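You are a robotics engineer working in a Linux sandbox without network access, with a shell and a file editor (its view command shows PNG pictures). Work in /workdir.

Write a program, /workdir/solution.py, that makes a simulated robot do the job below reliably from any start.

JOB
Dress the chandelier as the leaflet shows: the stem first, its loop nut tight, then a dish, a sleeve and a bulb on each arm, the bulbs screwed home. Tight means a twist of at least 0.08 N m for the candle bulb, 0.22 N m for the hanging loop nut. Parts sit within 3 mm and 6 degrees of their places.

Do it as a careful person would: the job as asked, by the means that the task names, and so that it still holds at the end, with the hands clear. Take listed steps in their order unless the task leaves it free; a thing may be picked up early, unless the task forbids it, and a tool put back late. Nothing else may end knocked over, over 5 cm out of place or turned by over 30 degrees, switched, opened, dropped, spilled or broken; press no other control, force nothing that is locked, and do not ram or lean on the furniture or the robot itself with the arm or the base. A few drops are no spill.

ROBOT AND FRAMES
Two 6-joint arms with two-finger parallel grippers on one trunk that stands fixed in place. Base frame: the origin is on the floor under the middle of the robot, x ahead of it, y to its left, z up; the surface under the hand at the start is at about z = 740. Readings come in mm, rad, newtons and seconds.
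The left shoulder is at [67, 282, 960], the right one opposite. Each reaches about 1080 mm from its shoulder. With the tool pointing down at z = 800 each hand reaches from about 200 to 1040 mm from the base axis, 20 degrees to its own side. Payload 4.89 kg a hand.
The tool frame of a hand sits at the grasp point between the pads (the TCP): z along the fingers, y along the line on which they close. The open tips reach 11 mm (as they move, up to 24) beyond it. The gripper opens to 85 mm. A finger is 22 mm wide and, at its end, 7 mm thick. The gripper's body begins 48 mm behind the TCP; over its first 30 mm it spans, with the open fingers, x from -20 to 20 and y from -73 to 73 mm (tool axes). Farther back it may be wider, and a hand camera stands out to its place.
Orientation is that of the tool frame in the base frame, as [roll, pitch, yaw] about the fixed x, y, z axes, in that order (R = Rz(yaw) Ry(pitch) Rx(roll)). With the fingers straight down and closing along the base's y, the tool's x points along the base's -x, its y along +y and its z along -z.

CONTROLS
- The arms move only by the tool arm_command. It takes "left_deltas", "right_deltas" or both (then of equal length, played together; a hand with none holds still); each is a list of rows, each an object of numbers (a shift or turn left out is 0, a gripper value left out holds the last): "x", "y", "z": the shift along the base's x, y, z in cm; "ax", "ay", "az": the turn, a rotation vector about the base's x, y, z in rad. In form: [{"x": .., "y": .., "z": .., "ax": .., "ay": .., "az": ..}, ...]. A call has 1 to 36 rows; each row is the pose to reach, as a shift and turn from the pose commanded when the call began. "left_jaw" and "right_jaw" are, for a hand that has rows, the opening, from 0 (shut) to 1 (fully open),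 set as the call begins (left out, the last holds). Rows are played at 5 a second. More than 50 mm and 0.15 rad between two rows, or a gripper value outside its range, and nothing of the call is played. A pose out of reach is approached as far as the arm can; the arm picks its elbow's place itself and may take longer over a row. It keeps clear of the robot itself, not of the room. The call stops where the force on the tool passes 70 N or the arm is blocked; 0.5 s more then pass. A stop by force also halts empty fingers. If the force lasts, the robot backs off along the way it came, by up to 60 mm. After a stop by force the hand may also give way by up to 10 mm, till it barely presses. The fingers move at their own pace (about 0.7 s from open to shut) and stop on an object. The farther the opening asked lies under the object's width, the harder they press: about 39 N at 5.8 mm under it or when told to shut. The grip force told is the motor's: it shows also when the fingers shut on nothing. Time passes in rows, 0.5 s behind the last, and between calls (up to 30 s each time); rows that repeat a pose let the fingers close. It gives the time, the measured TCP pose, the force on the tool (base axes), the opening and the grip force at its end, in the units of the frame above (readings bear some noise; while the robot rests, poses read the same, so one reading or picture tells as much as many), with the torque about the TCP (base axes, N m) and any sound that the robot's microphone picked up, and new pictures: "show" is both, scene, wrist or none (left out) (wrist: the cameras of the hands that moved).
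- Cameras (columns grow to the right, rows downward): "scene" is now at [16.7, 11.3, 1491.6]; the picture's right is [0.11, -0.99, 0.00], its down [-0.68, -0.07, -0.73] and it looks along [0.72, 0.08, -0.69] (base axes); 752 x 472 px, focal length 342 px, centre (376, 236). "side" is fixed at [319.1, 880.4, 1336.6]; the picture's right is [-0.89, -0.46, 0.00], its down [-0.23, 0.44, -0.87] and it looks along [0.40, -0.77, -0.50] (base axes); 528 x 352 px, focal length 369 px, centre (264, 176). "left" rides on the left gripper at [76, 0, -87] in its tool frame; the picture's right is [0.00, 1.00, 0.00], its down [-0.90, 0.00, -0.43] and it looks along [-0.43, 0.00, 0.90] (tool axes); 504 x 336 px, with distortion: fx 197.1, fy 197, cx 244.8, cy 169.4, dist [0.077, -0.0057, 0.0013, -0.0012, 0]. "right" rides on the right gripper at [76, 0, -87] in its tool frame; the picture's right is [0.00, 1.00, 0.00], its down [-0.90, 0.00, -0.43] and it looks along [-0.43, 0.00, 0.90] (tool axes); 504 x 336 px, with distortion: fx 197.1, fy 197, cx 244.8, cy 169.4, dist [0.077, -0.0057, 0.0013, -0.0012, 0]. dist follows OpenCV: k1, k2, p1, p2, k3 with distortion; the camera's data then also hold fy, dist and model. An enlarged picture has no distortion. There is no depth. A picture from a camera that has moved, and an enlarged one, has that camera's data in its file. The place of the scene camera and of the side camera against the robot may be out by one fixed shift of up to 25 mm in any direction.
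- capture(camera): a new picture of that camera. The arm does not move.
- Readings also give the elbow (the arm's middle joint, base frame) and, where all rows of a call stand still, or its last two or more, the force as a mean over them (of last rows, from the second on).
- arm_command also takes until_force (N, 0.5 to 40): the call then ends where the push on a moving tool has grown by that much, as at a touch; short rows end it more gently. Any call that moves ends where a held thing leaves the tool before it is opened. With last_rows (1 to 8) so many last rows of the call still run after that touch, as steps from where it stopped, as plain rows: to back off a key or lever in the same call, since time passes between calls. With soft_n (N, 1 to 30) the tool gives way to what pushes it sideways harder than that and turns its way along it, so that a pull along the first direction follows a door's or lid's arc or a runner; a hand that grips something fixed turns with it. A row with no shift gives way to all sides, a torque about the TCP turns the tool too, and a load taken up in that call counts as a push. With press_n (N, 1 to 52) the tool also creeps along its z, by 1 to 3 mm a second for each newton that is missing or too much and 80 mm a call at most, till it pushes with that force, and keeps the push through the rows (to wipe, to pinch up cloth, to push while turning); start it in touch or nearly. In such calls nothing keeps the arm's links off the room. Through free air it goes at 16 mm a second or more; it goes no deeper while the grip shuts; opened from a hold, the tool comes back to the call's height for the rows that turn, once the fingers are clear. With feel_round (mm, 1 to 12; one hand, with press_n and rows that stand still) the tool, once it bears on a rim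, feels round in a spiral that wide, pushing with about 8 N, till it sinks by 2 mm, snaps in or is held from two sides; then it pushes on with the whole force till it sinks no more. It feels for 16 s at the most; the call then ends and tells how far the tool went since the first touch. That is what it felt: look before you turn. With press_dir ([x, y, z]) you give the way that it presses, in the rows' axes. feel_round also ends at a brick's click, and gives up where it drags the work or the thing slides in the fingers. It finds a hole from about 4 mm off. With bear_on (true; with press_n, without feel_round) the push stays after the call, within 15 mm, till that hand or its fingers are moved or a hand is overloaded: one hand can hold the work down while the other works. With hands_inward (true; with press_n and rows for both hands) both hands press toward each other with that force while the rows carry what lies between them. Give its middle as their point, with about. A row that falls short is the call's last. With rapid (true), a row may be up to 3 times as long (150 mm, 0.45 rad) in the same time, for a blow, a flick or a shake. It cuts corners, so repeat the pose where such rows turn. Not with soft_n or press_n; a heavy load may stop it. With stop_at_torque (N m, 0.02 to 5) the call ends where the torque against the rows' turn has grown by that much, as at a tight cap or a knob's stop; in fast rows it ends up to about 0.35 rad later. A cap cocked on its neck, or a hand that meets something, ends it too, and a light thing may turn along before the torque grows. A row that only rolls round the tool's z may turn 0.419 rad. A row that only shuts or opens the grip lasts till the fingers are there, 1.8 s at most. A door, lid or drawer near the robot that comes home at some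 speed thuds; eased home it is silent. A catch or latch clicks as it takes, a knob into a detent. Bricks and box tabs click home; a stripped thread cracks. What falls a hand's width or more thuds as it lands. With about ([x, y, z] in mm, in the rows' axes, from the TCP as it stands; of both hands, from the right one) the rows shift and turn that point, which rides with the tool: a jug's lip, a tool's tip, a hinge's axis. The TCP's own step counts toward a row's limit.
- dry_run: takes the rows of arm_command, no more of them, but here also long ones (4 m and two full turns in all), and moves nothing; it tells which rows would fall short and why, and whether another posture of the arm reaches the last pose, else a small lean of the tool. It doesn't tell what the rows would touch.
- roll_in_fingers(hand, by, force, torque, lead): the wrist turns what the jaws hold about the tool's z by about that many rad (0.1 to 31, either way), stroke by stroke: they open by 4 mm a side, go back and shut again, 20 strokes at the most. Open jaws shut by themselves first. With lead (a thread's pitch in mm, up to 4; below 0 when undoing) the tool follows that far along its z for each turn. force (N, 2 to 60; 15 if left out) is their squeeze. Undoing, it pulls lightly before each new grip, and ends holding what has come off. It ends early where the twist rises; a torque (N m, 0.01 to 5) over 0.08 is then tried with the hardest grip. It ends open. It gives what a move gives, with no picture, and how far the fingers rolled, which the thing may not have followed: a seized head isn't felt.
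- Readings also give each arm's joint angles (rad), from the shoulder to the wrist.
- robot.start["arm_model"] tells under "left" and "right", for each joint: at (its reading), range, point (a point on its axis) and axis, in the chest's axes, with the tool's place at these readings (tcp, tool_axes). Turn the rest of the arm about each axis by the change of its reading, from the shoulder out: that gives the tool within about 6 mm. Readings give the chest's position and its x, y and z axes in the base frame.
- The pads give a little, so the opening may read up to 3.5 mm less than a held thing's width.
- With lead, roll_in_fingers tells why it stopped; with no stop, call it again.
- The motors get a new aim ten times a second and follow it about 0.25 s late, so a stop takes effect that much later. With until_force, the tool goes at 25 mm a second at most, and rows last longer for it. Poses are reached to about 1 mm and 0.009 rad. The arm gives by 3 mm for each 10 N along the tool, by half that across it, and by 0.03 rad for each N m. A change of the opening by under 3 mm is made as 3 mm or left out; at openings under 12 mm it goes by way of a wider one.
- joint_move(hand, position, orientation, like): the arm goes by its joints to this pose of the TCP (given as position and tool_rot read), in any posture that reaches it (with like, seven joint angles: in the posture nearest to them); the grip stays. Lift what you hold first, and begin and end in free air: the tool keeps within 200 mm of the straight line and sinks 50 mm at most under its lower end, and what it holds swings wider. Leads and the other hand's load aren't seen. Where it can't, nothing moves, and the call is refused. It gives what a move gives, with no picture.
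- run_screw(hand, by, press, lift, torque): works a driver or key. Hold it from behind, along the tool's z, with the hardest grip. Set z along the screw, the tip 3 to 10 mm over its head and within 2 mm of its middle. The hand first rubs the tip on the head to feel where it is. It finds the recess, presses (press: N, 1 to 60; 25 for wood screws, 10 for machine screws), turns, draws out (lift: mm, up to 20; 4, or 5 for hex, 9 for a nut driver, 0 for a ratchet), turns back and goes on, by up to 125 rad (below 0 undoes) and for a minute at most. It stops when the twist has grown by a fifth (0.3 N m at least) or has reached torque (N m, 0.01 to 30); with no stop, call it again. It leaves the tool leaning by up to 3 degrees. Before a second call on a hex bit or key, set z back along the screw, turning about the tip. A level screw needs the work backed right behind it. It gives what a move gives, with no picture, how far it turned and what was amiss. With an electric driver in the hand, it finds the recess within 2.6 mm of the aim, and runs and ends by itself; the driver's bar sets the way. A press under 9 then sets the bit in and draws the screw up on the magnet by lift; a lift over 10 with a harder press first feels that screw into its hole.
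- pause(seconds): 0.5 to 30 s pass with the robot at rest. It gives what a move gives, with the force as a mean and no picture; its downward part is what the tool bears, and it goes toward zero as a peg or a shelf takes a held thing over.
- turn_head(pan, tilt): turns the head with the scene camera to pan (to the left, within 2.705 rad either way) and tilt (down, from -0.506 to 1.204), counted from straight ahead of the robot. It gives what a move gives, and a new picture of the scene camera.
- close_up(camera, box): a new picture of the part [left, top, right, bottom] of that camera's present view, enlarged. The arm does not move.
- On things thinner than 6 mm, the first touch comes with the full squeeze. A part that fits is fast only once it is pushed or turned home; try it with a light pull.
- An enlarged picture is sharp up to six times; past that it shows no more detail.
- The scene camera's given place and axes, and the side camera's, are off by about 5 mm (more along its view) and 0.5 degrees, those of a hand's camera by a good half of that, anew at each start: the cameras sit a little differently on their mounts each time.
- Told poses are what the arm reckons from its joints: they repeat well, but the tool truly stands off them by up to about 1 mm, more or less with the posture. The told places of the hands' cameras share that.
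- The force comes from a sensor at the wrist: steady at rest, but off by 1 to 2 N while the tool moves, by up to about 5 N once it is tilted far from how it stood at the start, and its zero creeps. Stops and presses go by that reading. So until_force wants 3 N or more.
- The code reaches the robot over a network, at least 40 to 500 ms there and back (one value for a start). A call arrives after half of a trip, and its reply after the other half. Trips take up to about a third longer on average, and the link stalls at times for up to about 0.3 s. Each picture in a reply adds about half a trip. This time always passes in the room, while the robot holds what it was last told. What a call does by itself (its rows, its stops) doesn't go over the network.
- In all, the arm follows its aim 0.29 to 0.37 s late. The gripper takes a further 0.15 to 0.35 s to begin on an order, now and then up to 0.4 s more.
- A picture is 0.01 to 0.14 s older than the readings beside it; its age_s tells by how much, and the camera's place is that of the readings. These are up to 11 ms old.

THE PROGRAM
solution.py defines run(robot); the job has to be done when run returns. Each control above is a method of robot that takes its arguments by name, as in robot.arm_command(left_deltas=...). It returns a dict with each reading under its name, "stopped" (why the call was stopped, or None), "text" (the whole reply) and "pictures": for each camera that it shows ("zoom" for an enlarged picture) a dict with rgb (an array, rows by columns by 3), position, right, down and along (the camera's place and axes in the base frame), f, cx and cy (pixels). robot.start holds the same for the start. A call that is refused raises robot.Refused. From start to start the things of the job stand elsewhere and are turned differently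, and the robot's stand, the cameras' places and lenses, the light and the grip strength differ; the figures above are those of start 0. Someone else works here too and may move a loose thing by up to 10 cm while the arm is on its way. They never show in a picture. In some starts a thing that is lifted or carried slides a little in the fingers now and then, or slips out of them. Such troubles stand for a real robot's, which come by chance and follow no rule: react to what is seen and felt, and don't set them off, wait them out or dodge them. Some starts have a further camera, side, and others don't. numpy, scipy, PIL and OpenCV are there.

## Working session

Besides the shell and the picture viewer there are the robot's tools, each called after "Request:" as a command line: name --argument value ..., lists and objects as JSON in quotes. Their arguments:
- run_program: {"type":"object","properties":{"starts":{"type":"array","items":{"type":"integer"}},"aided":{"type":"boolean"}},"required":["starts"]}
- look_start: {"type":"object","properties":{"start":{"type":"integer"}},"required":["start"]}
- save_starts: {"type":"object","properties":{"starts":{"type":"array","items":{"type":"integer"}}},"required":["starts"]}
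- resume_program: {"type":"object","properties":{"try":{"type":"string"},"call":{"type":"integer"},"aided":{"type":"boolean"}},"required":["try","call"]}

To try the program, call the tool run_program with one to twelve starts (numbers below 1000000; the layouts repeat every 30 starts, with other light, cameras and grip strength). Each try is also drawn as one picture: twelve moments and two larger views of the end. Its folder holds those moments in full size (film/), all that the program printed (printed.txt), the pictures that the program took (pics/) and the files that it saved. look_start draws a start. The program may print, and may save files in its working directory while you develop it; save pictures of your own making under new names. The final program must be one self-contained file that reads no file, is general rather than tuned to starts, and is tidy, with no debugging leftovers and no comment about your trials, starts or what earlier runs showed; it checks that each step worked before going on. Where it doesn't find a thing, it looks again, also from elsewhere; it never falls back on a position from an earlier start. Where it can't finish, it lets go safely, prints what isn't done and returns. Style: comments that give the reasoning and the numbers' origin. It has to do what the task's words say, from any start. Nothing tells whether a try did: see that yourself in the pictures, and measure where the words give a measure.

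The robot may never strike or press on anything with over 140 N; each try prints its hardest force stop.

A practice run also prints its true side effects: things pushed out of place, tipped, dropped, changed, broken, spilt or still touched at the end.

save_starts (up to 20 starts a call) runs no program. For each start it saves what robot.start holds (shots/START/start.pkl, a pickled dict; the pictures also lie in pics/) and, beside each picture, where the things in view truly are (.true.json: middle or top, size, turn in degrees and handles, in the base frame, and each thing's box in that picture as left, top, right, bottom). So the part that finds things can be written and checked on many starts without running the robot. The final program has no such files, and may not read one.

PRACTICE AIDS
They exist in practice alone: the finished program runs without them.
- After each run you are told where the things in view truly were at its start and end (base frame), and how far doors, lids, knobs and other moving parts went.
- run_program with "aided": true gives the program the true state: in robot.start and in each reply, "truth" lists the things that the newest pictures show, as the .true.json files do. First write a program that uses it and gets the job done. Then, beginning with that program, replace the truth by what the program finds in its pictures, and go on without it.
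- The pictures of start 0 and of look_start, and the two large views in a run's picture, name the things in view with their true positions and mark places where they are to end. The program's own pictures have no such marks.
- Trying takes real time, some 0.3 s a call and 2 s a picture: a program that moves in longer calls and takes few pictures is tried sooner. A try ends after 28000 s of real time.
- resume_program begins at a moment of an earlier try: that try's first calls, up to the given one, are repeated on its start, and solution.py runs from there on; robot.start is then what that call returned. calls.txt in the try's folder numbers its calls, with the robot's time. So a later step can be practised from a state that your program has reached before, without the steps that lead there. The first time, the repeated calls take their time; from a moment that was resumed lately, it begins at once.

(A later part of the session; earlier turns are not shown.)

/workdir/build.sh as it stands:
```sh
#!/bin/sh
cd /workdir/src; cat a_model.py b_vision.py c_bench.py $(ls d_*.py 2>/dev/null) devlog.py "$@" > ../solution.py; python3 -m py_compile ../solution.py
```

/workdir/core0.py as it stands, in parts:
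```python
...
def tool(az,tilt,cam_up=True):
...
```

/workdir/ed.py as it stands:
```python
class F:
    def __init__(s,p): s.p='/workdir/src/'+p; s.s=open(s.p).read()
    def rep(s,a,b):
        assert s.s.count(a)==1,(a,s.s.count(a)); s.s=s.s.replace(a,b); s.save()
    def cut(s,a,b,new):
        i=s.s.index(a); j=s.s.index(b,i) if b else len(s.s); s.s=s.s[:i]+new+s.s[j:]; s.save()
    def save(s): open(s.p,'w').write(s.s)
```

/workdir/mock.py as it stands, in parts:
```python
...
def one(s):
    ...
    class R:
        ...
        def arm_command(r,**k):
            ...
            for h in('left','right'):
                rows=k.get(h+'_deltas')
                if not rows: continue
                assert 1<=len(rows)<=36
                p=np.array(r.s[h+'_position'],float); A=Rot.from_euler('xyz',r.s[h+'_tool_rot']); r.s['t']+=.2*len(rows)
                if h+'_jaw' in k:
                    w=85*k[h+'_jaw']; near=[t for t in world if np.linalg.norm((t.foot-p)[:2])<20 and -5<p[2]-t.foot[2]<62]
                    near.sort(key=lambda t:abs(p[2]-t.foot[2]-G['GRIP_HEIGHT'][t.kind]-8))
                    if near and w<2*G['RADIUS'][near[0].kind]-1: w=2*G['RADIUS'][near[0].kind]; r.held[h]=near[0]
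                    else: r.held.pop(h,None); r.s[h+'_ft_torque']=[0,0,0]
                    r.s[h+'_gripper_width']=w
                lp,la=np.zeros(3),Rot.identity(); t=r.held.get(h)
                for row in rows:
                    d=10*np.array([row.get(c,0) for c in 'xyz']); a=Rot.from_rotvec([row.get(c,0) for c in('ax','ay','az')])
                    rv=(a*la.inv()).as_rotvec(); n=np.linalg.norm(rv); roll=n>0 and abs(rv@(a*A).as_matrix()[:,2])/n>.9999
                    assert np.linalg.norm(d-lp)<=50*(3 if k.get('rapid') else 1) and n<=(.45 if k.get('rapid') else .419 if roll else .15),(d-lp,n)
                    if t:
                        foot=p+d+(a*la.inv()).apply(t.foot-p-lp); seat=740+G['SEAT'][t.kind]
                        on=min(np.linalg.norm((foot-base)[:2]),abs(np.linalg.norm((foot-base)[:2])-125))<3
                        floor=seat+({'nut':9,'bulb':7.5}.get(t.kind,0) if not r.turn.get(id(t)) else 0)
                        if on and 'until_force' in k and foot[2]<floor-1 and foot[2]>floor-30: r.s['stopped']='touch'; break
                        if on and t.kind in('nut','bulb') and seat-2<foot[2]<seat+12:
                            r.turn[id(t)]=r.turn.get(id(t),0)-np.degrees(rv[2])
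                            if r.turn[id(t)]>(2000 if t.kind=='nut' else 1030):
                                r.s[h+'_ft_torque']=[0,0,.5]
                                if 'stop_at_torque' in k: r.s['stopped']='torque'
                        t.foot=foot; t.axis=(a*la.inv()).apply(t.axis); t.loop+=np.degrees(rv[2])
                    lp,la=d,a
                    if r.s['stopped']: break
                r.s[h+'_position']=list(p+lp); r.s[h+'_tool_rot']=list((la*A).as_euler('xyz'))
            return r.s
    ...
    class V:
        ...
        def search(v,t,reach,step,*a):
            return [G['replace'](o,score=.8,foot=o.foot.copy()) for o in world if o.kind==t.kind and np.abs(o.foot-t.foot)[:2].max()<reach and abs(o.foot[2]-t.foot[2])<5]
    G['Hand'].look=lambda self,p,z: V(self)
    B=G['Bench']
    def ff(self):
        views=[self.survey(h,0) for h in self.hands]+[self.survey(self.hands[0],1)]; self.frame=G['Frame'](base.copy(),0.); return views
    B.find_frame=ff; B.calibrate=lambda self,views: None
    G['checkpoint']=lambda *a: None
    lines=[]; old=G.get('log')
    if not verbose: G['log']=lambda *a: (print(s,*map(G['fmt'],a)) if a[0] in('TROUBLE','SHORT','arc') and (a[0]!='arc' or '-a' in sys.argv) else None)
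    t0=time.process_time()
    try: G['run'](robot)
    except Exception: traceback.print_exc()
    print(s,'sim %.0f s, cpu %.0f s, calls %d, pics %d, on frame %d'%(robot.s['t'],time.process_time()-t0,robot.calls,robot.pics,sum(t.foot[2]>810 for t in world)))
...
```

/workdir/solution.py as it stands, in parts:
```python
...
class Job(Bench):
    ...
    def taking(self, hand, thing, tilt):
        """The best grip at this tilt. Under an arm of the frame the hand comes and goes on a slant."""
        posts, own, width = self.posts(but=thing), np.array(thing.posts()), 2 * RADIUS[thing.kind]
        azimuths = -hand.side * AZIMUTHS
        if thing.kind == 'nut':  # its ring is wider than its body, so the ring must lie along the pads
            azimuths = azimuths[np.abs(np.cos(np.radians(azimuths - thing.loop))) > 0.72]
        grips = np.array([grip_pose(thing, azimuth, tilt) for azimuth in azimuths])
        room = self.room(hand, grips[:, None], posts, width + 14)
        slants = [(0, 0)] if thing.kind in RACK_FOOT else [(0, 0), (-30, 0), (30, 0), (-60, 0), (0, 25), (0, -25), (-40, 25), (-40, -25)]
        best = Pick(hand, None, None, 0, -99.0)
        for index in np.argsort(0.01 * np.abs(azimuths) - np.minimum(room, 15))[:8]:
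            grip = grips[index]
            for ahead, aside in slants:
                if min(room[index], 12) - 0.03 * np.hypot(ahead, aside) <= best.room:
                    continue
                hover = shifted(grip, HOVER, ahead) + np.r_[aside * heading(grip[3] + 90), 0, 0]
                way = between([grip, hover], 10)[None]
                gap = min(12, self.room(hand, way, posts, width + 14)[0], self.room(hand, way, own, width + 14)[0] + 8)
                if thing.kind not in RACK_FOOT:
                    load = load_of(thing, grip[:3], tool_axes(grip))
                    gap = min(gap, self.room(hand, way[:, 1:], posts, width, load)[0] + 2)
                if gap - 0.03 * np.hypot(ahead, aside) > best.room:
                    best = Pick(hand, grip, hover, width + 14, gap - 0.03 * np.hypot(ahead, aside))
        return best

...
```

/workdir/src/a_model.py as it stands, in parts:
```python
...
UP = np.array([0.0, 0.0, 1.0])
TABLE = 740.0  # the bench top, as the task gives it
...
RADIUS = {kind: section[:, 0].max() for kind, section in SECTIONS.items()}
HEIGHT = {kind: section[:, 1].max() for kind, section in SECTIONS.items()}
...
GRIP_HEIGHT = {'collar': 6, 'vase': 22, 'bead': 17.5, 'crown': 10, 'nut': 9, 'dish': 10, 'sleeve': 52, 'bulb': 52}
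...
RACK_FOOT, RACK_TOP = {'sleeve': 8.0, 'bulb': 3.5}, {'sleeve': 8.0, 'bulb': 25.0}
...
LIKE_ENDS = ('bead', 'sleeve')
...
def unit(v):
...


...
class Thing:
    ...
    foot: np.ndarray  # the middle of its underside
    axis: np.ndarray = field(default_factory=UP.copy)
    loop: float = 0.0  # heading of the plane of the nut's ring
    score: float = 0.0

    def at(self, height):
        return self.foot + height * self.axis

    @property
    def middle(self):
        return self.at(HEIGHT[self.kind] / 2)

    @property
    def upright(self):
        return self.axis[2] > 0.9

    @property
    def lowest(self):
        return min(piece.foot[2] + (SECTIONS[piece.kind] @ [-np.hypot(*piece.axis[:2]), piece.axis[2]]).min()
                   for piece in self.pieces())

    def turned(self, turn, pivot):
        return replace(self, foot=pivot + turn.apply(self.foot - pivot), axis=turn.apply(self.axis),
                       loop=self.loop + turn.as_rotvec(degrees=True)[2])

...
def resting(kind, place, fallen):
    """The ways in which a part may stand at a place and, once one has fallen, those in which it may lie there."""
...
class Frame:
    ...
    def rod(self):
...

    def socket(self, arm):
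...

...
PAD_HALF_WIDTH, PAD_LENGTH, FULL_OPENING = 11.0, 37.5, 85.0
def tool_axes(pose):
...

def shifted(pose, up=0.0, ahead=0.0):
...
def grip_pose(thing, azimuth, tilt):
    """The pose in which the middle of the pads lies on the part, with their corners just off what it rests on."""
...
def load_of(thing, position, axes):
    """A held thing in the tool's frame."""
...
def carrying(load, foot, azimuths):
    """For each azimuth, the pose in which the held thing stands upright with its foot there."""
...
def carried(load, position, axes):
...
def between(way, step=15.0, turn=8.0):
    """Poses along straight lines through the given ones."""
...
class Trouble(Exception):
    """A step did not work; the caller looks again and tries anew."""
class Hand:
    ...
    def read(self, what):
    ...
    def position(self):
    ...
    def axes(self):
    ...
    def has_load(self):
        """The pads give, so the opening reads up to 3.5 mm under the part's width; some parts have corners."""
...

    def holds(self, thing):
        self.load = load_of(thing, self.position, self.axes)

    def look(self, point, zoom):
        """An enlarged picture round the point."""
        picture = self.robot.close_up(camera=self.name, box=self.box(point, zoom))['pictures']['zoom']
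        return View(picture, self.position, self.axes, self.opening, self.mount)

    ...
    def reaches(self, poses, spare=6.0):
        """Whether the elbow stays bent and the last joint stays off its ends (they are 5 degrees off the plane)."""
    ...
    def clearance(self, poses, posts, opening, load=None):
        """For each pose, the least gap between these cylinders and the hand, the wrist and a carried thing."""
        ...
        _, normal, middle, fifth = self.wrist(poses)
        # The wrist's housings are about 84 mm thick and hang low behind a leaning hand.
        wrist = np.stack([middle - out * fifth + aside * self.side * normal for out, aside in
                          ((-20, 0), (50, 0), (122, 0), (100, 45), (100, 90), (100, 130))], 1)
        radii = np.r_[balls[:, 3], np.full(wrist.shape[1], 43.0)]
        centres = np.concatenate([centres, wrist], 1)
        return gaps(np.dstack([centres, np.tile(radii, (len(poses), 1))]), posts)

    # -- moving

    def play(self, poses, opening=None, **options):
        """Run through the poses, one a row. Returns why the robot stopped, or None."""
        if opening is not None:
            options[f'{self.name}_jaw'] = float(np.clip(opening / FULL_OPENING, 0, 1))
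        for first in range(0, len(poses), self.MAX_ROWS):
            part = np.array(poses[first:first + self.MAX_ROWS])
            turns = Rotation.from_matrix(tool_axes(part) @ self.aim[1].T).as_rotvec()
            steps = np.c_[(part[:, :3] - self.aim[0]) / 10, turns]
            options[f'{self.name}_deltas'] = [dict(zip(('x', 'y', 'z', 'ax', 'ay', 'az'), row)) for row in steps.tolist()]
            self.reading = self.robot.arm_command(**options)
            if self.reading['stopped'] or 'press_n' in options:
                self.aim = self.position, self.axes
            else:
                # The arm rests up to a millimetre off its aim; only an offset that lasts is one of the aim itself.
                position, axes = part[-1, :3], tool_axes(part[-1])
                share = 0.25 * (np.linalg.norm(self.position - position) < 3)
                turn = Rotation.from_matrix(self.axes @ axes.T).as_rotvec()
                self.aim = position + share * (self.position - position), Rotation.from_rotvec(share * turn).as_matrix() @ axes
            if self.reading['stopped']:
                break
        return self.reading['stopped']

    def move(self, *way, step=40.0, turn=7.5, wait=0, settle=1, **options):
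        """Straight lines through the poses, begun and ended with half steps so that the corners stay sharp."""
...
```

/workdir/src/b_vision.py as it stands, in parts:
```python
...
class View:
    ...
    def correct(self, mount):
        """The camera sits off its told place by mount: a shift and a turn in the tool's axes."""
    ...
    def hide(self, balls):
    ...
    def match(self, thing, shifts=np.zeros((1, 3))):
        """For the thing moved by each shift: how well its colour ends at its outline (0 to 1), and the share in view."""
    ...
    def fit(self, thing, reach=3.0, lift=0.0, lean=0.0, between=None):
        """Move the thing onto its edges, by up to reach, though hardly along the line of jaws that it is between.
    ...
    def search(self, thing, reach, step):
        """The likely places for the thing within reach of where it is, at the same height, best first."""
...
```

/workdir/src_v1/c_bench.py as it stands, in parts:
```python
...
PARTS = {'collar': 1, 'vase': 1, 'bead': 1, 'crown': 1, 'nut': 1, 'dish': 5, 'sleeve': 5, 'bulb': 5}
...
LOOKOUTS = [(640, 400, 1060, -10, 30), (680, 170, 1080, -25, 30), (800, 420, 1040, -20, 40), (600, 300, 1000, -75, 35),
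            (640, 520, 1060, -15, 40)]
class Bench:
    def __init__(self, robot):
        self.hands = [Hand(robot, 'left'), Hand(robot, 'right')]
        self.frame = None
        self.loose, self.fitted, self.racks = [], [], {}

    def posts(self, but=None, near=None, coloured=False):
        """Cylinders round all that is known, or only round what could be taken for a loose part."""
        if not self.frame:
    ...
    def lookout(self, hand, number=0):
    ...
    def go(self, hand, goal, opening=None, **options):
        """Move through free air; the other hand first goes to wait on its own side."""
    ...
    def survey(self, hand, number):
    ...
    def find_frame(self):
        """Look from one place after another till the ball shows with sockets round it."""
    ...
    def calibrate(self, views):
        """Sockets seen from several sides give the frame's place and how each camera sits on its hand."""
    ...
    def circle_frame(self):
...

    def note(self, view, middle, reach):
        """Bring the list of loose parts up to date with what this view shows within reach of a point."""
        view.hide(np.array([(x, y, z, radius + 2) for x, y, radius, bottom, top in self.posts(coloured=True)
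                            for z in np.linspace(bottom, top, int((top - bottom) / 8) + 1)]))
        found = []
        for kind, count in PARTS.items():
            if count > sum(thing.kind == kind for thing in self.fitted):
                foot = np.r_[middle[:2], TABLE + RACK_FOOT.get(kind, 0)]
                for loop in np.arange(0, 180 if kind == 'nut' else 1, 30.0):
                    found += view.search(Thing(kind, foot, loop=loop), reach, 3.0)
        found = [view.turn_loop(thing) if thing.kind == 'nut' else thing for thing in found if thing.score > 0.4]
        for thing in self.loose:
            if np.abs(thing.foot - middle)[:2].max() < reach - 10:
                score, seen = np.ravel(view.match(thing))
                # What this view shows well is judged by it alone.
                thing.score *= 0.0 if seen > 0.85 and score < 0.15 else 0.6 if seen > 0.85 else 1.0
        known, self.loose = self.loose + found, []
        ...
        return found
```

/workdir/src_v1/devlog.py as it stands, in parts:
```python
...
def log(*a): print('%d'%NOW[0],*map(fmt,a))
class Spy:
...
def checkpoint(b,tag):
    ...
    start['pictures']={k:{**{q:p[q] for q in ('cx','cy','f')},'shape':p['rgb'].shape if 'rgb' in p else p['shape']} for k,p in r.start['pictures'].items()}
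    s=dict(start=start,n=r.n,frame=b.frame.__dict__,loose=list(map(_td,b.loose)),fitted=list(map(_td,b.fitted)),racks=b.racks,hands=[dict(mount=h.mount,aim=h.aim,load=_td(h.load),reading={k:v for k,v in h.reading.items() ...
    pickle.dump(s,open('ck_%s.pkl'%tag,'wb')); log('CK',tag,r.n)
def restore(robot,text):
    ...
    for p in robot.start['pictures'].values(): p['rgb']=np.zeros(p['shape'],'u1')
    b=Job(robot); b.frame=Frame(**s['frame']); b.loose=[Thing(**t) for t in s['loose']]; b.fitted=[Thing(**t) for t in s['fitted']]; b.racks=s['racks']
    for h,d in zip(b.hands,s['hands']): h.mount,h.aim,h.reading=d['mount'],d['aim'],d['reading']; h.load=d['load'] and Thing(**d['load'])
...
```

```bash
cd /workdir && python3 - <<'E'
from ed import F
f=F('a_model.py')
f.rep('''    # -- moving
''','''    def room(self, ways, posts, opening, load=None, spare=6.0):
        """For each way (ways, poses, 5), the least gap along it; far below zero where the arm cannot follow it."""
        room = np.full(len(ways), -99.0)
        able = self.reaches(ways, spare).all(1)
        if able.any():
            room[able] = self.clearance(ways[able].reshape(-1, 5), posts, opening, load).reshape(able.sum(), -1).min(1)
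        return room

    # -- moving
''')
f.rep('''            self.reading = self.robot.arm_command(**options)
''','''            try:
                self.reading = self.robot.arm_command(**options)
            except self.robot.Refused as refusal:
                raise Trouble(f'the robot refused a move: {refusal}') from refusal
''')
f.rep('''    def holds(self, thing):
        self.load = load_of(thing, self.position, self.axes)
''','''    def holds(self, thing):
        self.load = load_of(thing, self.position, self.axes)

    def twist(self):
        """The torque against a clockwise turn about the upright through the TCP, with the sensor's bias."""
        return self.read('ft_torque')[2]
''')
f.rep('''    def turned(self, turn, pivot):''','''    @property
    def heading(self):
        return np.degrees(np.arctan2(self.axis[1], self.axis[0]))

    def flipped(self):
        return replace(self, foot=self.at(HEIGHT[self.kind]), axis=-self.axis)

    def turned(self, turn, pivot):''')
f=F('c_bench.py')
f.rep('''        self.loose, self.fitted, self.racks = [], [], {}
''','''        self.loose, self.fitted, self.racks = [], [], {}
        self.places = []  # where parts stood at first, which makes them safe places to set one down
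        self.fallen = set()  # the kinds of which one may be lying
''')
f.cut("    def note(self",None,'''    def measure(self):
        views = self.find_frame()
        self.calibrate(self.circle_frame())
        for view, hand in zip(views, itertools.cycle(self.hands)):
            view.correct(hand.mount)
            self.note(view, view.eye, 500)
        self.places = [thing.foot.copy() for thing in self.loose if thing.kind not in RACK_FOOT]
        log('parts', self.loose)

    def unseen(self, kind):
        return PARTS[kind] - sum(thing.kind == kind for thing in self.loose + self.fitted)

    def sightings(self, view, middle, reach):
        """The parts that this view shows within reach of a point; of several readings of one patch, the best."""
        view.hide(np.array([(x, y, z, radius + 2) for x, y, radius, bottom, top in self.posts(coloured=True)
                            for z in np.linspace(bottom, top, int((top - bottom) / 8) + 1)]))
        kinds = [kind for kind, count in PARTS.items() if count > sum(thing.kind == kind for thing in self.fitted)]
        readings = [thing for kind in kinds for guess in resting(kind, middle, kind in self.fallen)
                    for thing in view.search(guess, reach, 3.0)]
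        for thing in readings:
            thing.score *= 1.0 if thing.upright else 0.9  # of so many ways to lie, one may fit by chance
        found = []
        for thing in sorted(readings, key=lambda thing: -thing.score):
            sight = unit(thing.middle - view.eye)
            if thing.score > 0.4 and all(np.linalg.norm(np.cross(other.middle - thing.middle, sight))
                                         > max(RADIUS[thing.kind], RADIUS[other.kind]) for other in found):
                found.append(thing)
        return found

    def note(self, view, middle, reach):
        """Bring the list of loose parts up to date with this view. Returns those that it has shown anew."""
        found = self.sightings(view, middle, reach)
        for thing in self.loose:
            if np.abs(thing.middle - middle)[:2].max() < reach - 10:
                score, seen = np.ravel(view.match(thing))
                # What this view shows well is judged by it alone.
                thing.score *= 1.0 if seen < 0.85 else 0.5 * (score > 0.15)
        known, self.loose = self.loose + found, []
        for thing in sorted(known, key=lambda thing: -thing.score):
            apart = all(np.linalg.norm((thing.middle - other.middle)[:2]) > 0.8 * (RADIUS[thing.kind] + RADIUS[other.kind])
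                        for other in self.loose)
            if thing.score > 0 and self.unseen(thing.kind) and apart:
                self.loose.append(thing)
        for kind, foot in RACK_FOOT.items():
            seats = [thing.foot for thing in self.loose
                     if thing.kind == kind and thing.upright and thing.foot[2] > TABLE + foot - 3]
            if len(seats) >= max(3, len(self.racks.get(kind, ()))) and kind not in self.fallen:
                self.racks[kind] = seats
        return [thing for thing in found if thing in self.loose]

    def inspect(self, place):
        """Look down on a place from as close as is safe."""
        hands = sorted(self.hands, key=lambda hand: -hand.side * (place - self.frame.base)[1])
        for hand, height, back, azimuth in itertools.product(hands, (190, 250, 310), (10, 80, 150), (20, 60, -15)):
            pose = shifted(np.r_[place[:2], TABLE + height, -hand.side * azimuth, 35], 0, -back)
            if hand.room(pose[None, None], self.posts(), FULL_OPENING, spare=20)[0] > 25:
                self.go(hand, pose, FULL_OPENING)
                view = hand.look(np.r_[place[:2], TABLE], 1.1)
                found = self.note(view, place, 220)
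                log('inspect', view.number, found)
                return

    def seek(self, kind, place=None):
        """Look for a part that is not where it was, first round that place and then over the whole bench."""
        self.fallen.add(kind)
        if place is not None:
            self.inspect(place)
        for number, hand in itertools.product(range(len(LOOKOUTS)), self.hands):
            if not self.unseen(kind):
                break
            view = self.survey(hand, number)
            found = self.note(view, view.eye, 500)
            log('seek', view.number, [thing for thing in found if thing.kind == kind])
''')
E
cat > src/d_job.py <<'E'


# ---------------------------------------------------------------------------
# The job.
# ---------------------------------------------------------------------------

# The leaflet's order. The far arm (number 0) comes first, while nothing stands in the way to it.
STEPS = ([(kind, None) for kind in ('collar', 'vase', 'bead', 'crown', 'nut')]
         + list(itertools.product(('dish', 'sleeve', 'bulb'), (0, 1, 4, 2, 3))))
# Where each part's foot ends, over the bench. The stem's parts stack up from the ball.
SEAT = {'collar': 80, 'vase': 95, 'bead': 150, 'crown': 185, 'nut': 200, 'dish': 80, 'sleeve': 84, 'bulb': 129.5}
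HOVER = 75.0  # the hand and what it holds travel over the tallest loose part


@dataclass(frozen=True)
class Thread:
    pitch: float
    travel: float  # from where the part rests on its thread to where it binds
    grip: float  # the TCP's height over the part's foot while it is turned
    torque: float  # N m; well over what is asked, since the sensor is only good to about 0.05


# A bulb is turned by its belly, the nut by the flat sides of its ring, with the fingertips just over its body.
THREADS = {'nut': Thread(1.5, 5.8, 50.0, 0.36), 'bulb': Thread(2.8, 8.2, 54.0, 0.25)}
TURNING_OPENING = 46.0  # lets the jaws swing back round a bulb or the ring with 6 mm to spare


@dataclass
class Pick:
    merit: float = -99.0  # the least gap in mm, up to 12, less a little for what is awkward
    hand: Hand = None
    thing: Thing = None
    grip: np.ndarray = None
    hover: np.ndarray = None


def best_of(picks):
    return max(picks, key=lambda pick: pick.merit)


def gripped(thing, position, axes):
    """The part in the tool's frame once the jaws have shut on it, which centres and squares it between them."""
    load, height = load_of(thing, position, axes), GRIP_HEIGHT[thing.kind]
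    axis = unit(load.axis * [1, 0, 1])
    return replace(load, foot=load.at(height) * [1, 0, 1] - height * axis, axis=axis)


class Job(Bench):
    def __init__(self, robot):
        super().__init__(robot)
        self.pick = None  # how the part in hand was taken

    # -- choosing how to take a part and how to bring it

    def bringing(self, hand, load, target):
        """The azimuth from which a held part is best lowered onto the rod or a socket, and the room that it leaves."""
        kind, top = load.kind, target.at(HEIGHT[target.kind])
        lowest = top[2] - self.depth(kind, target)
        heights = np.r_[np.linspace(lowest, top[2], 5), top[2] + 20]
        ways = np.stack([carrying(load, np.r_[top[:2], height], hand.azimuths) for height in heights], 1)
        room = hand.room(ways, self.posts(), 2 * RADIUS[kind] + 12)
        others = hand.room(ways, self.posts(near=top), 2 * RADIUS[kind] + 12)
        # Of the azimuths that leave enough room, one in the midst of others that do, and with the wrist not wound up.
        merit = np.minimum(others, 12) + ndimage.uniform_filter1d(np.clip(others, 0, 25), 5) / 8
        best = np.argmax(np.where(room > 0, merit + 0.02 * hand.side * hand.azimuths, -999))
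        return hand.azimuths[best], min(others[best], room[best] + 8)

    def gap(self, pick):
        """The least room on the way down to a grip and on the way up with the part."""
        hand, thing, width = pick.hand, pick.thing, 2 * RADIUS[pick.thing.kind]
        way, posts = between([pick.grip, pick.hover], 10)[None], self.posts(near=thing.middle, but=thing)
        gap = min(12, hand.room(way, posts, width + 14)[0], hand.room(way, np.array(thing.posts()), width + 14)[0] + 8)
        if thing.kind in RACK_FOOT and thing.upright:
            return gap
        load = gripped(thing, pick.grip[:3], tool_axes(pick.grip))
        return min(gap, hand.room(way[:, 1:], posts, width, load)[0] + 2)

    def taking(self, hand, thing, tilt, either_way=False):
        """The best grip at this tilt. Under an arm of the frame the hand comes and goes on a slant."""
        azimuths = hand.azimuths
        if not thing.upright:  # the jaws close across it, with its top on the camera's side unless that doesn't matter
            along = np.cos(np.radians(azimuths - thing.heading))
            azimuths = azimuths[(np.abs(along) if either_way else along) > 0.999]
        elif thing.kind == 'nut':  # its ring is wider than its body, so the ring must lie along the pads
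            azimuths = azimuths[np.abs(np.cos(np.radians(azimuths - thing.loop))) > 0.8]
        grips = np.array([grip_pose(thing, azimuth, tilt) for azimuth in azimuths])
        room = hand.room(grips[:, None], self.posts(near=thing.middle, but=thing), 2 * RADIUS[thing.kind] + 14)
        slants = [(0, 0)]
        if not (thing.kind in RACK_FOOT and thing.upright):
            slants += [(-30, 0), (30, 0), (-60, 0), (0, 25), (0, -25), (-40, 25), (-40, -25)]
        best = Pick()
        for index, (ahead, aside) in itertools.product(np.argsort(0.01 * np.abs(azimuths) - np.minimum(room, 15))[:8], slants):
            grip, cost = grips[index], 0.03 * np.hypot(ahead, aside)
            if min(room[index], 12) - cost > best.merit:
                hover = shifted(grip, HOVER, ahead) + np.r_[aside * heading(grip[3] + 90), 0, 0]
                pick = Pick(0.0, hand, thing, grip, hover)
                best = best_of([best, replace(pick, merit=self.gap(pick) - cost)])
        return best

    def plan(self, thing, target):
        """The best grip with which a part can be both taken and put on. A lying one is tipped upright on the way."""
        ends = [thing] + [thing.flipped()] * (thing.kind in LIKE_ENDS and not thing.upright)
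        best = Pick()
        for hand, end, tilt in itertools.product(self.hands, ends, (35, 40, 30, 45, 25, 50) if thing.upright else range(45, 76, 5)):
            # At 35 to 40 degrees the camera looks straight down through the held part; the nearer hand comes first.
            cost = 0.15 * abs(tilt - 37) + 2 * (hand.side * (thing.foot - self.frame.base)[1] < 0)
            if 12 - cost > best.merit:
                pick = self.taking(hand, end, tilt - np.degrees(np.arccos(end.axis[2])))
                if pick.merit - cost > best.merit:
                    cost += 2 * (abs(pick.grip[3]) > 150)  # the hand would have to turn round and back
                    room = self.bringing(hand, gripped(end, pick.grip[:3], tool_axes(pick.grip)), target)[1]
                    best = best_of([best, replace(pick, merit=min(pick.merit, room) - cost)])
        return best

    # -- taking

    def take(self, kind, target):
        """Get a part of this kind into a hand, held so that it can be put on the target."""
        for _ in range(8):
            if not any(thing.kind == kind for thing in self.loose):
                self.seek(kind)
            things = [thing for thing in self.loose if thing.kind == kind]
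            if not things:
                raise Trouble(f'no {kind} was found')
            pick = Pick()
            for thing in sorted(things, key=lambda thing: (not thing.upright, thing.foot[0])):
                if pick.merit < 7:
                    pick = best_of([pick, self.plan(thing, target)])
            if pick.merit < -3:
                self.move_out(things, target)
            elif self.grasp(pick):
                return pick.hand
        raise Trouble(f'the {kind} could not be taken')

    def grasp(self, pick):
        """Carry out a pick, unless a last look from right above it calls for a new plan."""
        hand, thing, kind = pick.hand, pick.thing, pick.thing.kind
        log('plan', thing, hand.name, pick.grip[3:], (pick.hover - pick.grip)[:2], pick.merit)
        self.go(hand, pick.hover, 2 * RADIUS[kind] + 14)
        self.loose = [other for other in self.loose if np.linalg.norm(other.middle - thing.middle) > 1]
        view = hand.look(thing.at(GRIP_HEIGHT[kind]), 1.5)
        found = [other for other in self.note(view, thing.middle, 140) if other.kind == kind]
        seen = min(found, key=lambda other: np.linalg.norm(other.middle - thing.middle), default=None)
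        if not seen or np.linalg.norm((seen.middle - thing.middle)[:2]) > 6:
            log('not there', view.number, found)
            if self.unseen(kind):
                self.seek(kind, thing.middle)
            return False
        shift = (seen.middle - thing.middle) * [1, 1, 0]
        pick = replace(pick, thing=replace(thing, foot=thing.foot + shift, loop=seen.loop),
                       grip=pick.grip + np.r_[shift, 0, 0], hover=pick.hover + np.r_[shift, 0, 0])
        alike = abs(seen.axis @ thing.axis) if kind in LIKE_ENDS else seen.axis @ thing.axis
        ring = kind != 'nut' or not thing.upright or abs(np.cos(np.radians(pick.grip[3] - seen.loop))) > 0.68
        if alike < 0.985 or not ring or self.gap(pick) < min(pick.merit - 3, 2):
            log('anew', view.number, seen, alike, ring, self.gap(pick))
            return False
        if hand.move(pick.grip, step=5, until_force=10) and hand.position[2] > pick.grip[2] + 3:
            log('met', hand.position - pick.grip[:3], hand.read('wrist_force'), hand.reading['stopped'])
            # The force reading wanders while the hand moves; what is really in the way stops it a second time.
            if hand.move(pick.grip, step=3, until_force=10) and hand.position[2] > pick.grip[2] + 3:
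                hand.move(pick.hover, step=15)
                self.fallen.add(kind)
                raise Trouble(f'the fingers met something on their way down to the {kind}')
        hand.play([hand.pose], opening=0)
        log('shut', view.number, seen, hand.position - pick.grip[:3], 'w', hand.opening, hand.read('grip_force'))
        self.loose.remove(seen)
        self.pick, hand.load = pick, gripped(pick.thing, hand.position, hand.axes)
        if hand.has_load():
            hand.move(pick.hover, step=15)
        else:
            hand.move(pick.hover, step=15, opening=2 * RADIUS[kind] + 14, wait=4)
        self.check_load(hand)
        return True

    def check_load(self, hand):
        if not hand.has_load():
            raise Trouble(f'the {hand.load.kind} is not in the fingers')

    def move_out(self, things, target):
        """Take a part in any way and set it down in the open, turned so that it can then be taken properly."""
        pick = best_of([Pick()] + [self.taking(hand, thing, tilt, either_way=True) for thing, tilt, hand
                                   in itertools.product(things, (15, 0, 30, -15, 45, -30), self.hands)
                                   if not (thing.kind == 'bulb' and thing.upright)])
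        log('move out', things, pick.merit)
        if pick.merit < -3:
            self.loose = [thing for thing in self.loose if thing not in things]
            self.seek(things[0].kind, things[0].middle)
        elif self.grasp(pick):
            hand, thing = pick.hand, pick.thing
            for place, azimuth in itertools.product(self.places, hand.azimuths[::4]):
                pose = np.r_[place[:2], pick.grip[2] - thing.lowest + TABLE, azimuth, pick.grip[4]]
                way = between([pose, shifted(pose, HOVER)])
                if (hand.room(way[None], self.posts(), 2 * RADIUS[thing.kind] + 14, hand.load)[0] > 6
                        and self.plan(carried(hand.load, pose[:3], tool_axes(pose)), target).merit > 2):
                    return self.set_down(hand, pose, way[-1])
            raise Trouble(f'there is no place where the {thing.kind} could be turned')

    def set_down(self, hand, pose, hover):
        self.go(hand, hover)
        hand.move(pose, step=4, until_force=6)
        self.check_load(hand)
        self.loose.append(replace(hand.held(), score=0.5))
        log('set down', self.loose[-1], hand.position - pose[:3])
        self.release(hand, hover)

    def release(self, hand, away):
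        hand.move(away, step=25, opening=2 * RADIUS[hand.load.kind] + 12, wait=5)
        hand.load = None

    # -- putting on

    @staticmethod
    def depth(kind, target):
        """How far under the target's top a part's foot is let go."""
        # A threaded part rests on its thread. The rod would meet the camera before the collar is down.
        short = THREADS[kind].travel if kind in THREADS else 8.0 * (kind == 'collar')
        return target.at(HEIGHT[target.kind])[2] - TABLE - SEAT[kind] - short

    def line_up(self, hand, target):
        """The pose that puts the part's foot on the target's top.

        Both are measured in one picture, so that the camera's and the arm's errors cancel.
        """
        kind, top = hand.load.kind, target.at(HEIGHT[target.kind])
        azimuth, room = self.bringing(hand, hand.load, target)
        entry = carrying(hand.load, top, azimuth)[0]
        self.go(hand, shifted(entry, 16, -52 - 2 * max(entry[4] - 45, 0)))
        self.check_load(hand)
        guess, jaws = hand.held(), hand.axes[:, 1]
        pivot = guess.at(GRIP_HEIGHT[kind])
        view = hand.look((pivot + top) / 2, 2.2)
        # The part may have slid down between the pads or swung about their line; that has to show clearly to count.
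        fits = []
        for slide, swing, turn in itertools.product((0, 6, 12), (0, -10, 10), (0, -25, 25) if kind == 'nut' else (0,)):
            moved = guess.turned(Rotation.from_rotvec(swing * jaws, degrees=True), pivot)
            moved = replace(moved, foot=moved.foot - slide * UP, loop=moved.loop + turn)
            fitted = view.fit(moved, 8, lift=3, lean=2, between=jaws)
            fits.append((fitted.score - 0.08 * (slide > 0) - 0.12 * (swing != 0), fitted))
        held = max(fits, key=lambda fit: fit[0])[1]
        mark = Thing('tip', top - HEIGHT['tip'] * UP) if target.kind == 'rod' else target
        if kind == 'bulb':  # its socket is hidden in the sleeve
            mark = Thing('sleeve', np.r_[top[:2], TABLE + SEAT['sleeve']])
        seen = view.fit(mark, 2.5)
        log('beside', view.number, 'az', azimuth, room, 'held', held.foot - guess.foot, np.degrees(held.axis[:2]), held.score, fits[0][0], 'target', (seen.foot - mark.foot)[:2], seen.score, 'w', hand.opening)
        if held.score > 0.4:
            hand.holds(held)
        if seen.score > 0.4:
            top = top + seen.foot - mark.foot
        return carrying(hand.load, top, azimuth)[0]

    def lower(self, hand, entry, depth):
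        """Lower the part till it bears on something or is by the depth under the entry pose. Returns how far it got."""
        kind = hand.load.kind
        goal, sunk, felt = shifted(entry, -depth - 6 * (kind != 'collar')), -99.0, False
        hand.move(shifted(entry, 16), step=25)
        while hand.has_load():
            stopped = hand.move(goal, step=2.5 if kind in THREADS else 5, until_force=6, settle=0)
            before, sunk = sunk, entry[2] - hand.position[2]
            log('down', sunk, 'of', depth, (hand.position - entry[:3])[:2], hand.read('wrist_force'), 'w', hand.opening, (stopped or '')[-40:])
            if not stopped or sunk > depth - 3.5:
                break
            if sunk < before + 1.5:  # the force reading wanders, so only a second stop at one height is a real one
                if felt or sunk > 4:
                    break
                felt = True
                hand.play([hand.pose] * 2, press_n=8, feel_round=3, press_dir=[0, 0, -1])
                log('feel', entry[2] - hand.position[2], (hand.position - entry[:3])[:2], hand.read('wrist_force'), hand.reading['stopped'], hand.reading['text'][:300])
                goal[:2] = hand.position[:2]
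        return entry[2] - hand.position[2]

    def put_on(self, kind, target):
        hand, depth = self.take(kind, target), self.depth(kind, target)
        for _ in range(3):
            sunk = self.lower(hand, self.line_up(hand, target), depth)
            seated = hand.has_load() and -3.5 < sunk - depth < 5
            if seated or not hand.has_load():  # one that slips out over its place may well drop onto it
                break
            hand.move(shifted(hand.pose, sunk + 16), step=10)
        else:
            raise Trouble(f'the {kind} does not go on')
        height = SEAT[kind] + (THREADS[kind].travel if kind in THREADS else 0)
        thing = Thing(kind, np.r_[target.foot[:2], TABLE + height], loop=hand.held().loop)
        self.release(hand, shifted(hand.pose, sunk + 25 + 20 * (kind in THREADS)))
        self.fitted.append(thing)
        # Brass shows poorly on brass, so a part that was felt to go all the way down needs less proof.
        self.confirm(hand, thing, 0.2 if seated and kind not in THREADS else 0.42)
        return thing

    def confirm(self, hand, thing, enough):
        """See that a part is in its place, if need be from a second point of view."""
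        pose = hand.pose
        for again in (False, True):
            if again:
                self.go(hand, shifted(pose, 30, -50))
            view = hand.look(thing.middle, 2.8)
            turns = np.arange(0, 180 if thing.kind == 'nut' else 1, 20.0)
            seen = max((view.fit(replace(thing, loop=thing.loop + turn), 3, lift=4) for turn in turns), key=lambda fit: fit.score)
            log('after', view.number, seen.foot - thing.foot, seen.score, seen.loop - thing.loop)
            if seen.score > enough:
                thing.loop = seen.loop
                return self.go(hand, pose) if again else None
        self.fitted.remove(thing)
        self.seek(thing.kind, thing.foot)
        raise Trouble(f'the {thing.kind} is not in its place')

    # -- screwing

    @staticmethod
    def turning(thing, azimuth, tilt):
        return np.r_[thing.at(THREADS[thing.kind].grip), azimuth, tilt]

    def best_arc(self, thing):
        """The hand and the tilt that can sweep farthest round the part, with the sweep's first and last azimuth."""
        options = [(0.0, None)]
        for hand, tilt in itertools.product(self.hands, (0, 10, 20, 30, 35, 40, 45, 50)):
            poses = np.array([self.turning(thing, azimuth, tilt) for azimuth in hand.azimuths])
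            ways = np.stack([poses, poses - [0, 0, thing.foot[2] - TABLE - SEAT[thing.kind], 0, 0]], 1)
            # An upright hand turns by its last joint alone; a leaning one by the whole arm, which runs rough when stretched.
            runs, count = ndimage.label(hand.room(ways, self.posts(near=thing.foot), TURNING_OPENING, spare=12 if tilt else 3) > 8)
            if count:
                azimuths = hand.azimuths[runs == 1 + np.argmax(np.bincount(runs)[1:])]
                options.append((np.ptp(azimuths) / (3 if tilt else 1) - tilt / 15, (hand, tilt, azimuths.max(), azimuths.min())))
        arc = max(options, key=lambda option: option[0])[1]
        if not arc:
            raise Trouble(f'there is no room to turn the {thing.kind}')
        return arc

    def sweep(self, hand, thing, tilt, end, step, wait=0, **options):
        """Turn the hand clockwise to this azimuth, sinking with the thread. Returns why it stopped, or None."""
        start, rise = hand.pose[3], thing.foot[2] - TABLE - SEAT[thing.kind]
        turns = np.linspace(0, start - end, max(int(np.ceil((start - end) / step - 0.01)), 1) + 1)
        sinks = np.minimum(THREADS[thing.kind].pitch * turns / 360, rise)
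        rows = [shifted(self.turning(thing, start - turn, tilt), -sink) for turn, sink in zip(turns, sinks)]
        stopped = hand.play(rows[:1] * wait + rows[1:] + rows[-1:], **options)
        turned = start - hand.pose[3]
        thing.foot = thing.foot - np.interp(turned, turns, sinks) * UP
        thing.loop -= turned
        return stopped

    def tighten(self, hand, thing, tilt, last):
        """Turn on in small steps till the twist is there. What of it goes as the jaws open is free of the sensor's bias."""
        torque = THREADS[thing.kind].torque
        hand.play([hand.pose] * 4, opening=TURNING_OPENING)
        zero = hand.twist()
        hand.play([hand.pose], opening=0)
        curve = []
        for count in range(30):
            if hand.pose[3] < last - 2 or self.sweep(hand, thing, tilt, hand.pose[3] - 1.5, 1.5):
                break
            twist = hand.twist() - zero
            curve.append(round(100 * twist))
            if twist > torque or count >= 4 and twist < 0.05:
                break
        held = hand.twist()
        hand.play([hand.pose] * 4, opening=TURNING_OPENING)
        log('tighten', curve, 'released', 100 * (held - hand.twist()))
        return held - hand.twist() > 0.8 * torque

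    def screw(self, thing):
        hand, tilt, first, last = self.best_arc(thing)
        log('arc', hand.name, tilt, first, last)
        # Rows may turn by 8.6 degrees, or by 24 if they only roll the tool.
        rest, fast = min(first, last, key=abs), 7.5 if tilt else 23.0
        hover = shifted(self.turning(thing, rest, max(tilt, 20)), 45)
        self.go(hand, hover, TURNING_OPENING + 10)
        self.confirm(hand, thing, 0.3)
        hand.move(self.turning(thing, rest, tilt), step=15)
        # The turn still to go; the last 60 degrees are gone slowly, since a stop takes effect 0.3 s late.
        to_go, tight = 360 * (thing.foot[2] - TABLE - SEAT[thing.kind]) / THREADS[thing.kind].pitch, False
        for _ in range(70):
            start = first
            if thing.kind == 'nut' and (first - thing.loop + 10) % 180 < first - last - 10:
                start -= max((first - thing.loop + 10) % 180 - 10, 0)
                thing.loop = start
            hand.move(self.turning(thing, start, tilt), turn=fast, opening=TURNING_OPENING, wait=4)
            stopped = self.sweep(hand, thing, tilt, np.clip(start - to_go + 60, last, start), fast, wait=5, opening=0, stop_at_torque=0.5)
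            if not stopped and hand.pose[3] > last + 3:
                stopped = self.sweep(hand, thing, tilt, last, 1.5, stop_at_torque=0.1)
            gripping = 3 < hand.opening < 2 * RADIUS['bulb'] + 4
            log('stroke', start, hand.pose[3], round(to_go - start + hand.pose[3]), 'w', hand.opening, hand.read('wrist_force'), 100 * hand.twist(), (stopped or '')[:70])
            tight = bool(stopped) and self.tighten(hand, thing, tilt, last)
            to_go -= start - hand.pose[3]
            if tight or not gripping or to_go < -720:
                break
        hand.move(self.turning(thing, rest, tilt), turn=fast, opening=TURNING_OPENING, wait=4)
        hand.move(hover, step=15)
        log('screwed', tight, to_go)
        if not tight or to_go > 270:
            raise Trouble(f'the {thing.kind} binds before it is home' if tight else f'the {thing.kind} does not get tight')

    # -- the whole

    def step(self, kind, arm):
        target = self.frame.rod() if arm is None else self.frame.socket(arm)
        there = [thing for thing in self.fitted if thing.kind == kind and np.allclose(thing.foot[:2], target.foot[:2])]
        thing = there[0] if there else self.put_on(kind, target)
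        if kind in THREADS:
            self.screw(thing)

    def recover(self):
        """Leave the hands empty: put back what is still held, and look for what has been lost."""
        for hand in self.hands:
            if hand.load and hand.has_load():
                self.set_down(hand, self.pick.grip, self.pick.hover)
            elif hand.load:
                kind, hand.load = hand.load.kind, None
                self.seek(kind, hand.position)

    def attempt(self, action, *arguments):
        for left in reversed(range(6)):
            try:
                self.recover()
                return action(*arguments)
            except Trouble as trouble:
                log('TROUBLE', trouble, [(hand.pose, hand.opening, hand.reading['stopped']) for hand in self.hands if hand.load])
                if not left:
                    raise

    def leave(self):
        for hand in self.hands:
            self.go(hand, self.lookout(hand))

    def work(self):
        steps = list(STEPS)
        try:
            self.attempt(self.measure)
            while steps:
                checkpoint(self, '%02d' % (len(STEPS) - len(steps)))
                self.attempt(self.step, *steps[0])
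                del steps[0]
            print('The chandelier is dressed.')
        except Trouble as trouble:
            names = [kind if arm is None else f'{kind} on arm {arm}' for kind, arm in steps]
            print(f'Stopped, since {trouble}. Not done: {", ".join(names)}.')
        try:
            self.attempt(self.leave)
        except Trouble as trouble:
            print(f'The hands are not back at rest, since {trouble}.')
E
cat > src/main.py <<'E'
def run(robot):
    Job(Spy(robot)).work()
E
python3 - <<'E'
from ed import F
f=F('devlog.py')
f.rep("racks=b.racks,hands","racks=b.racks,places=b.places,fallen=b.fallen,hands")
f.rep("b.racks=s['racks']","b.racks=s['racks']; b.places=s.get('places',[]); b.fallen=s.get('fallen',set())")
f.rep("; log('CK',tag,r.n)","; log('== CK',tag,r.n)")
E
./build.sh main.py && grep -n "def posts(self, but" -A12 src/c_bench.py
```

```text
21:    def posts(self, but=None, near=None, coloured=False):
22-        """Cylinders round all that is known, or only round what could be taken for a loose part."""
23-        if not self.frame:
24-            return np.zeros((0, 5))
25-        things = [self.frame.rod(), *map(self.frame.socket, range(5)), *self.fitted] + ([] if coloured else self.loose)
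26-        posts = self.frame.posts() + [post for thing in things if thing is not but for post in thing.posts()]
27-        if not coloured:
28-            posts += self.frame.surroundings()
29-            posts += [post for kind, seats in self.racks.items() for post in slab(seats, 25, TABLE + RACK_TOP[kind])]
30-        posts = np.array(posts)
31-        return posts if near is None else posts[np.linalg.norm(posts[:, :2] - near[:2], axis=1) > 3]
32-
33-    def lookout(self, hand, number=0):
```

```bash
cd /workdir && python3 - <<'E'
from ed import F
f=F('c_bench.py')
f.rep('''        things = [self.frame.rod(), *map(self.frame.socket, range(5)), *self.fitted] + ([] if coloured else self.loose)
        posts = self.frame.posts() + [post for thing in things if thing is not but for post in thing.posts()]
''','''        things = [self.frame.rod(), *map(self.frame.socket, range(5)), *self.fitted]
        if not coloured:
            things += [thing for thing in self.loose if not but or np.linalg.norm(thing.middle - but.middle) > 12]
        posts = self.frame.posts() + [post for thing in things for post in thing.posts()]
''')
f=F('d_job.py')
f.s=f.s.replace("self.posts(near=thing.middle, but=thing)","self.posts(but=thing)").replace("thing.heading","thing.bearing"); f.save()
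f=F('a_model.py')
f.rep("def heading(self):","def bearing(self):")
s=open('mock.py').read()
s=s.replace("if near and w<2*G['RADIUS'][near[0].kind]-1: w=2*G['RADIUS'][near[0].kind];","if near and w<2*G['RADIUS'][near[0].kind]-1: w=6.6 if near[0].kind=='nut' and p[2]-near[0].foot[2]>45 else 2*G['RADIUS'][near[0].kind];")
s=s.replace("{'nut':9,'bulb':7.5}","{'nut':5.5,'bulb':8}").replace("(2000 if t.kind=='nut' else 1030)","(1400 if t.kind=='nut' else 1070)")
s=s.replace("if on and 'until_force' in k and foot[2]<floor-1","if on and 'until_force' in k and foot[2]<floor-2.6")
s=s.replace("and abs(o.foot[2]-t.foot[2])<5]","and abs(o.foot[2]-t.foot[2])<5 and t.upright]")
s=s.replace("('TROUBLE','SHORT','arc')","('TROUBLE','SHORT','arc','anew','move out','not there')")
open('mock.py','w').write(s)
E
./build.sh main.py && time python3 mock.py -v 3 2>&1 | cut -c1-200 | head -120
```

```text
35 parts [nut[ 726.2 -372.1  740. ] s0.80 loop132, bulb[ 890.  -359.   743.5] s0.80, collar[ 801. -168.  740.] s0.80, vase[ 686. -273.  740.] s0.80, bead[ 774. -254.  740.] s0.80, crown[729. -90. 740.
35 plan collar[ 801. -168.  740.] s0.80 right [35. 35.] [0. 0.] 11.70
44 shut 0 collar[ 801. -168.  740.] s0.80 [0. 0. 0.] w 43.40 0.1
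49 beside 0 az 70.00 16.51 held [0. 0. 0.] [ 0. -0.] 0.80 0.80 target [0. 0.] 0.80 w 43.40
58 down 125.00 of 125.00 [ 0. -0.] [0. 0. 0.] w 43.40 
61 after 0 [0. 0. 0.] 0.80 0.00
61 plan vase[ 686. -273.  740.] s0.80 right [15. 35.] [0. 0.] 11.70
70 shut 0 vase[ 686. -273.  740.] s0.80 [0. 0. 0.] w 52.60 0.1
76 beside 0 az 60.00 21.26 held [0. 0. 0.] [ 0. -0.] 0.80 0.80 target [0. 0.] 0.80 w 52.60
84 down 116.50 of 118.00 [0. 0.] [0. 0. 0.] w 52.60 touch
87 after 0 [0. 0. 0.] 0.80 0.00
87 plan bead[ 774. -254.  740.] s0.80 right [20. 35.] [0. 0.] 11.70
96 shut 0 bead[ 774. -254.  740.] s0.80 [0. 0. 0.] w 41.40 0.1
102 beside 0 az 50.00 22.32 held [0. 0. 0.] [0. 0.] 0.80 0.80 target [0. 0.] 0.80 w 41.40
108 down 61.50 of 63.00 [ 0. -0.] [0. 0. 0.] w 41.40 touch
111 after 0 [0. 0. 0.] 0.80 0.00
111 plan crown[729. -90. 740.] s0.80 right [45. 35.] [ 17.7 -17.7] 10.95
119 shut 0 crown[729. -90. 740.] s0.80 [ 0. -0.  0.] w 54.20 0.1
124 beside 0 az 50.00 23.07 held [0. 0. 0.] [-0. -0.] 0.80 0.80 target [0. 0.] 0.80 w 54.20
129 down 26.50 of 28.00 [ 0. -0.] [0. 0. 0.] w 54.20 touch
132 after 0 [0. 0. 0.] 0.80 0.00
132 plan nut[ 726.2 -372.1  740. ] s0.80 loop132 right [100.  35.] [0. 0.] 11.70
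141 shut 0 nut[ 726.2 -372.1  740. ] s0.80 loop132 [0. 0. 0.] w 27.60 0.1
147 beside 0 az 50.00 17.37 held [0. 0. 0.] [ 0. -0.] 0.80 0.80 target [0. 0.] 0.80 w 27.60
152 down 9.55 of 7.20 [0. 0.] [0. 0. 0.] w 27.60 touch
155 after 0 [0. 0. 0.] 0.80 0.00
155 arc left 0 -30.00 -355.00
162 after 0 [0. 0. 0.] 0.80 0.00
171 stroke -97.78 -355.00 1135 w 6.60 [0. 0. 0.] 0.00 
178 stroke -175.00 -355.00 955 w 6.60 [0. 0. 0.] 0.00 
185 stroke -175.00 -355.00 775 w 6.60 [0. 0. 0.] 0.00 
192 stroke -175.00 -355.00 595 w 6.60 [0. 0. 0.] 0.00 
199 stroke -175.00 -355.00 415 w 6.60 [0. 0. 0.] 0.00 
206 stroke -175.00 -355.00 235 w 6.60 [0. 0. 0.] 0.00 
214 stroke -175.00 -355.00 55 w 6.60 [0. 0. 0.] 0.00 
247 stroke -175.00 -355.00 -125 w 6.60 [0. 0. 0.] 0.00 
280 stroke -175.00 -355.00 -305 w 6.60 [0. 0. 0.] 0.00 
312 stroke -175.00 -355.00 -485 w 6.60 [0. 0. 0.] 0.00 
345 stroke -175.00 -355.00 -665 w 6.60 [0. 0. 0.] 0.00 
377 stroke -175.00 -355.00 -845 w 6.60 [0. 0. 0.] 0.00 
384 screwed False -845.22
384 TROUBLE the nut does not get tight []
384 arc left 0 -30.00 -355.00
385 after 0 [0. 0. 0.] 0.80 0.00
419 stroke -175.00 -355.00 -180 w 6.60 [0. 0. 0.] 0.00 
452 stroke -175.00 -355.00 -360 w 6.60 [0. 0. 0.] 0.00 
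485 stroke -175.00 -355.00 -540 w 6.60 [0. 0. 0.] 0.00 
517 stroke -175.00 -355.00 -720 w 6.60 [0. 0. 0.] 0.00 
550 stroke -175.00 -355.00 -900 w 6.60 [0. 0. 0.] 0.00 
556 screwed False -900.00
556 TROUBLE the nut does not get tight []
556 arc left 0 -30.00 -355.00
557 after 0 [0. 0. 0.] 0.80 0.00
591 stroke -175.00 -355.00 -180 w 6.60 [0. 0. 0.] 0.00 
624 stroke -175.00 -355.00 -360 w 6.60 [0. 0. 0.] 0.00 
657 stroke -175.00 -355.00 -540 w 6.60 [0. 0. 0.] 0.00 
689 stroke -175.00 -355.00 -720 w 6.60 [0. 0. 0.] 0.00 
722 stroke -175.00 -355.00 -900 w 6.60 [0. 0. 0.] 0.00 
728 screwed False -900.00
728 TROUBLE the nut does not get tight []
728 arc left 0 -30.00 -355.00
729 after 0 [0. 0. 0.] 0.80 0.00
763 stroke -175.00 -355.00 -180 w 6.60 [0. 0. 0.] 0.00 
796 stroke -175.00 -355.00 -360 w 6.60 [0. 0. 0.] 0.00 
829 stroke -175.00 -355.00 -540 w 6.60 [0. 0. 0.] 0.00 
861 stroke -175.00 -355.00 -720 w 6.60 [0. 0. 0.] 0.00 
894 stroke -175.00 -355.00 -900 w 6.60 [0. 0. 0.] 0.00 
900 screwed False -900.00
900 TROUBLE the nut does not get tight []
900 arc left 0 -30.00 -355.00
901 after 0 [0. 0. 0.] 0.80 0.00
935 stroke -175.00 -355.00 -180 w 6.60 [0. 0. 0.] 0.00 
968 stroke -175.00 -355.00 -360 w 6.60 [0. 0. 0.] 0.00 
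1001 stroke -175.00 -355.00 -540 w 6.60 [0. 0. 0.] 0.00 
1033 stroke -175.00 -355.00 -720 w 6.60 [0. 0. 0.] 0.00 
1066 stroke -175.00 -355.00 -900 w 6.60 [0. 0. 0.] 0.00 
1072 screwed False -900.00
1072 TROUBLE the nut does not get tight []
1072 arc left 0 -30.00 -355.00
1073 after 0 [0. 0. 0.] 0.80 0.00
1107 stroke -175.00 -355.00 -180 w 6.60 [0. 0. 0.] 0.00 
1140 stroke -175.00 -355.00 -360 w 6.60 [0. 0. 0.] 0.00 
1173 stroke -175.00 -355.00 -540 w 6.60 [0. 0. 0.] 0.00 
1205 stroke -175.00 -355.00 -720 w 6.60 [0. 0. 0.] 0.00 
1238 stroke -175.00 -355.00 -900 w 6.60 [0. 0. 0.] 0.00 
1244 screwed False -900.00
1244 TROUBLE the nut does not get tight []
Stopped, since the nut does not get tight. Not done: nut, dish on arm 0, dish on arm 1, dish on arm 4, dish on arm 2, dish on arm 3, sleeve on arm 0, sleeve on arm 1, sleeve on arm 4, sleeve on arm 2,
3 sim 1249 s, cpu 6 s, calls 273, pics 30, on frame 5
real	0m7.064s
user	0m6.129s
sys	0m0.598s
```

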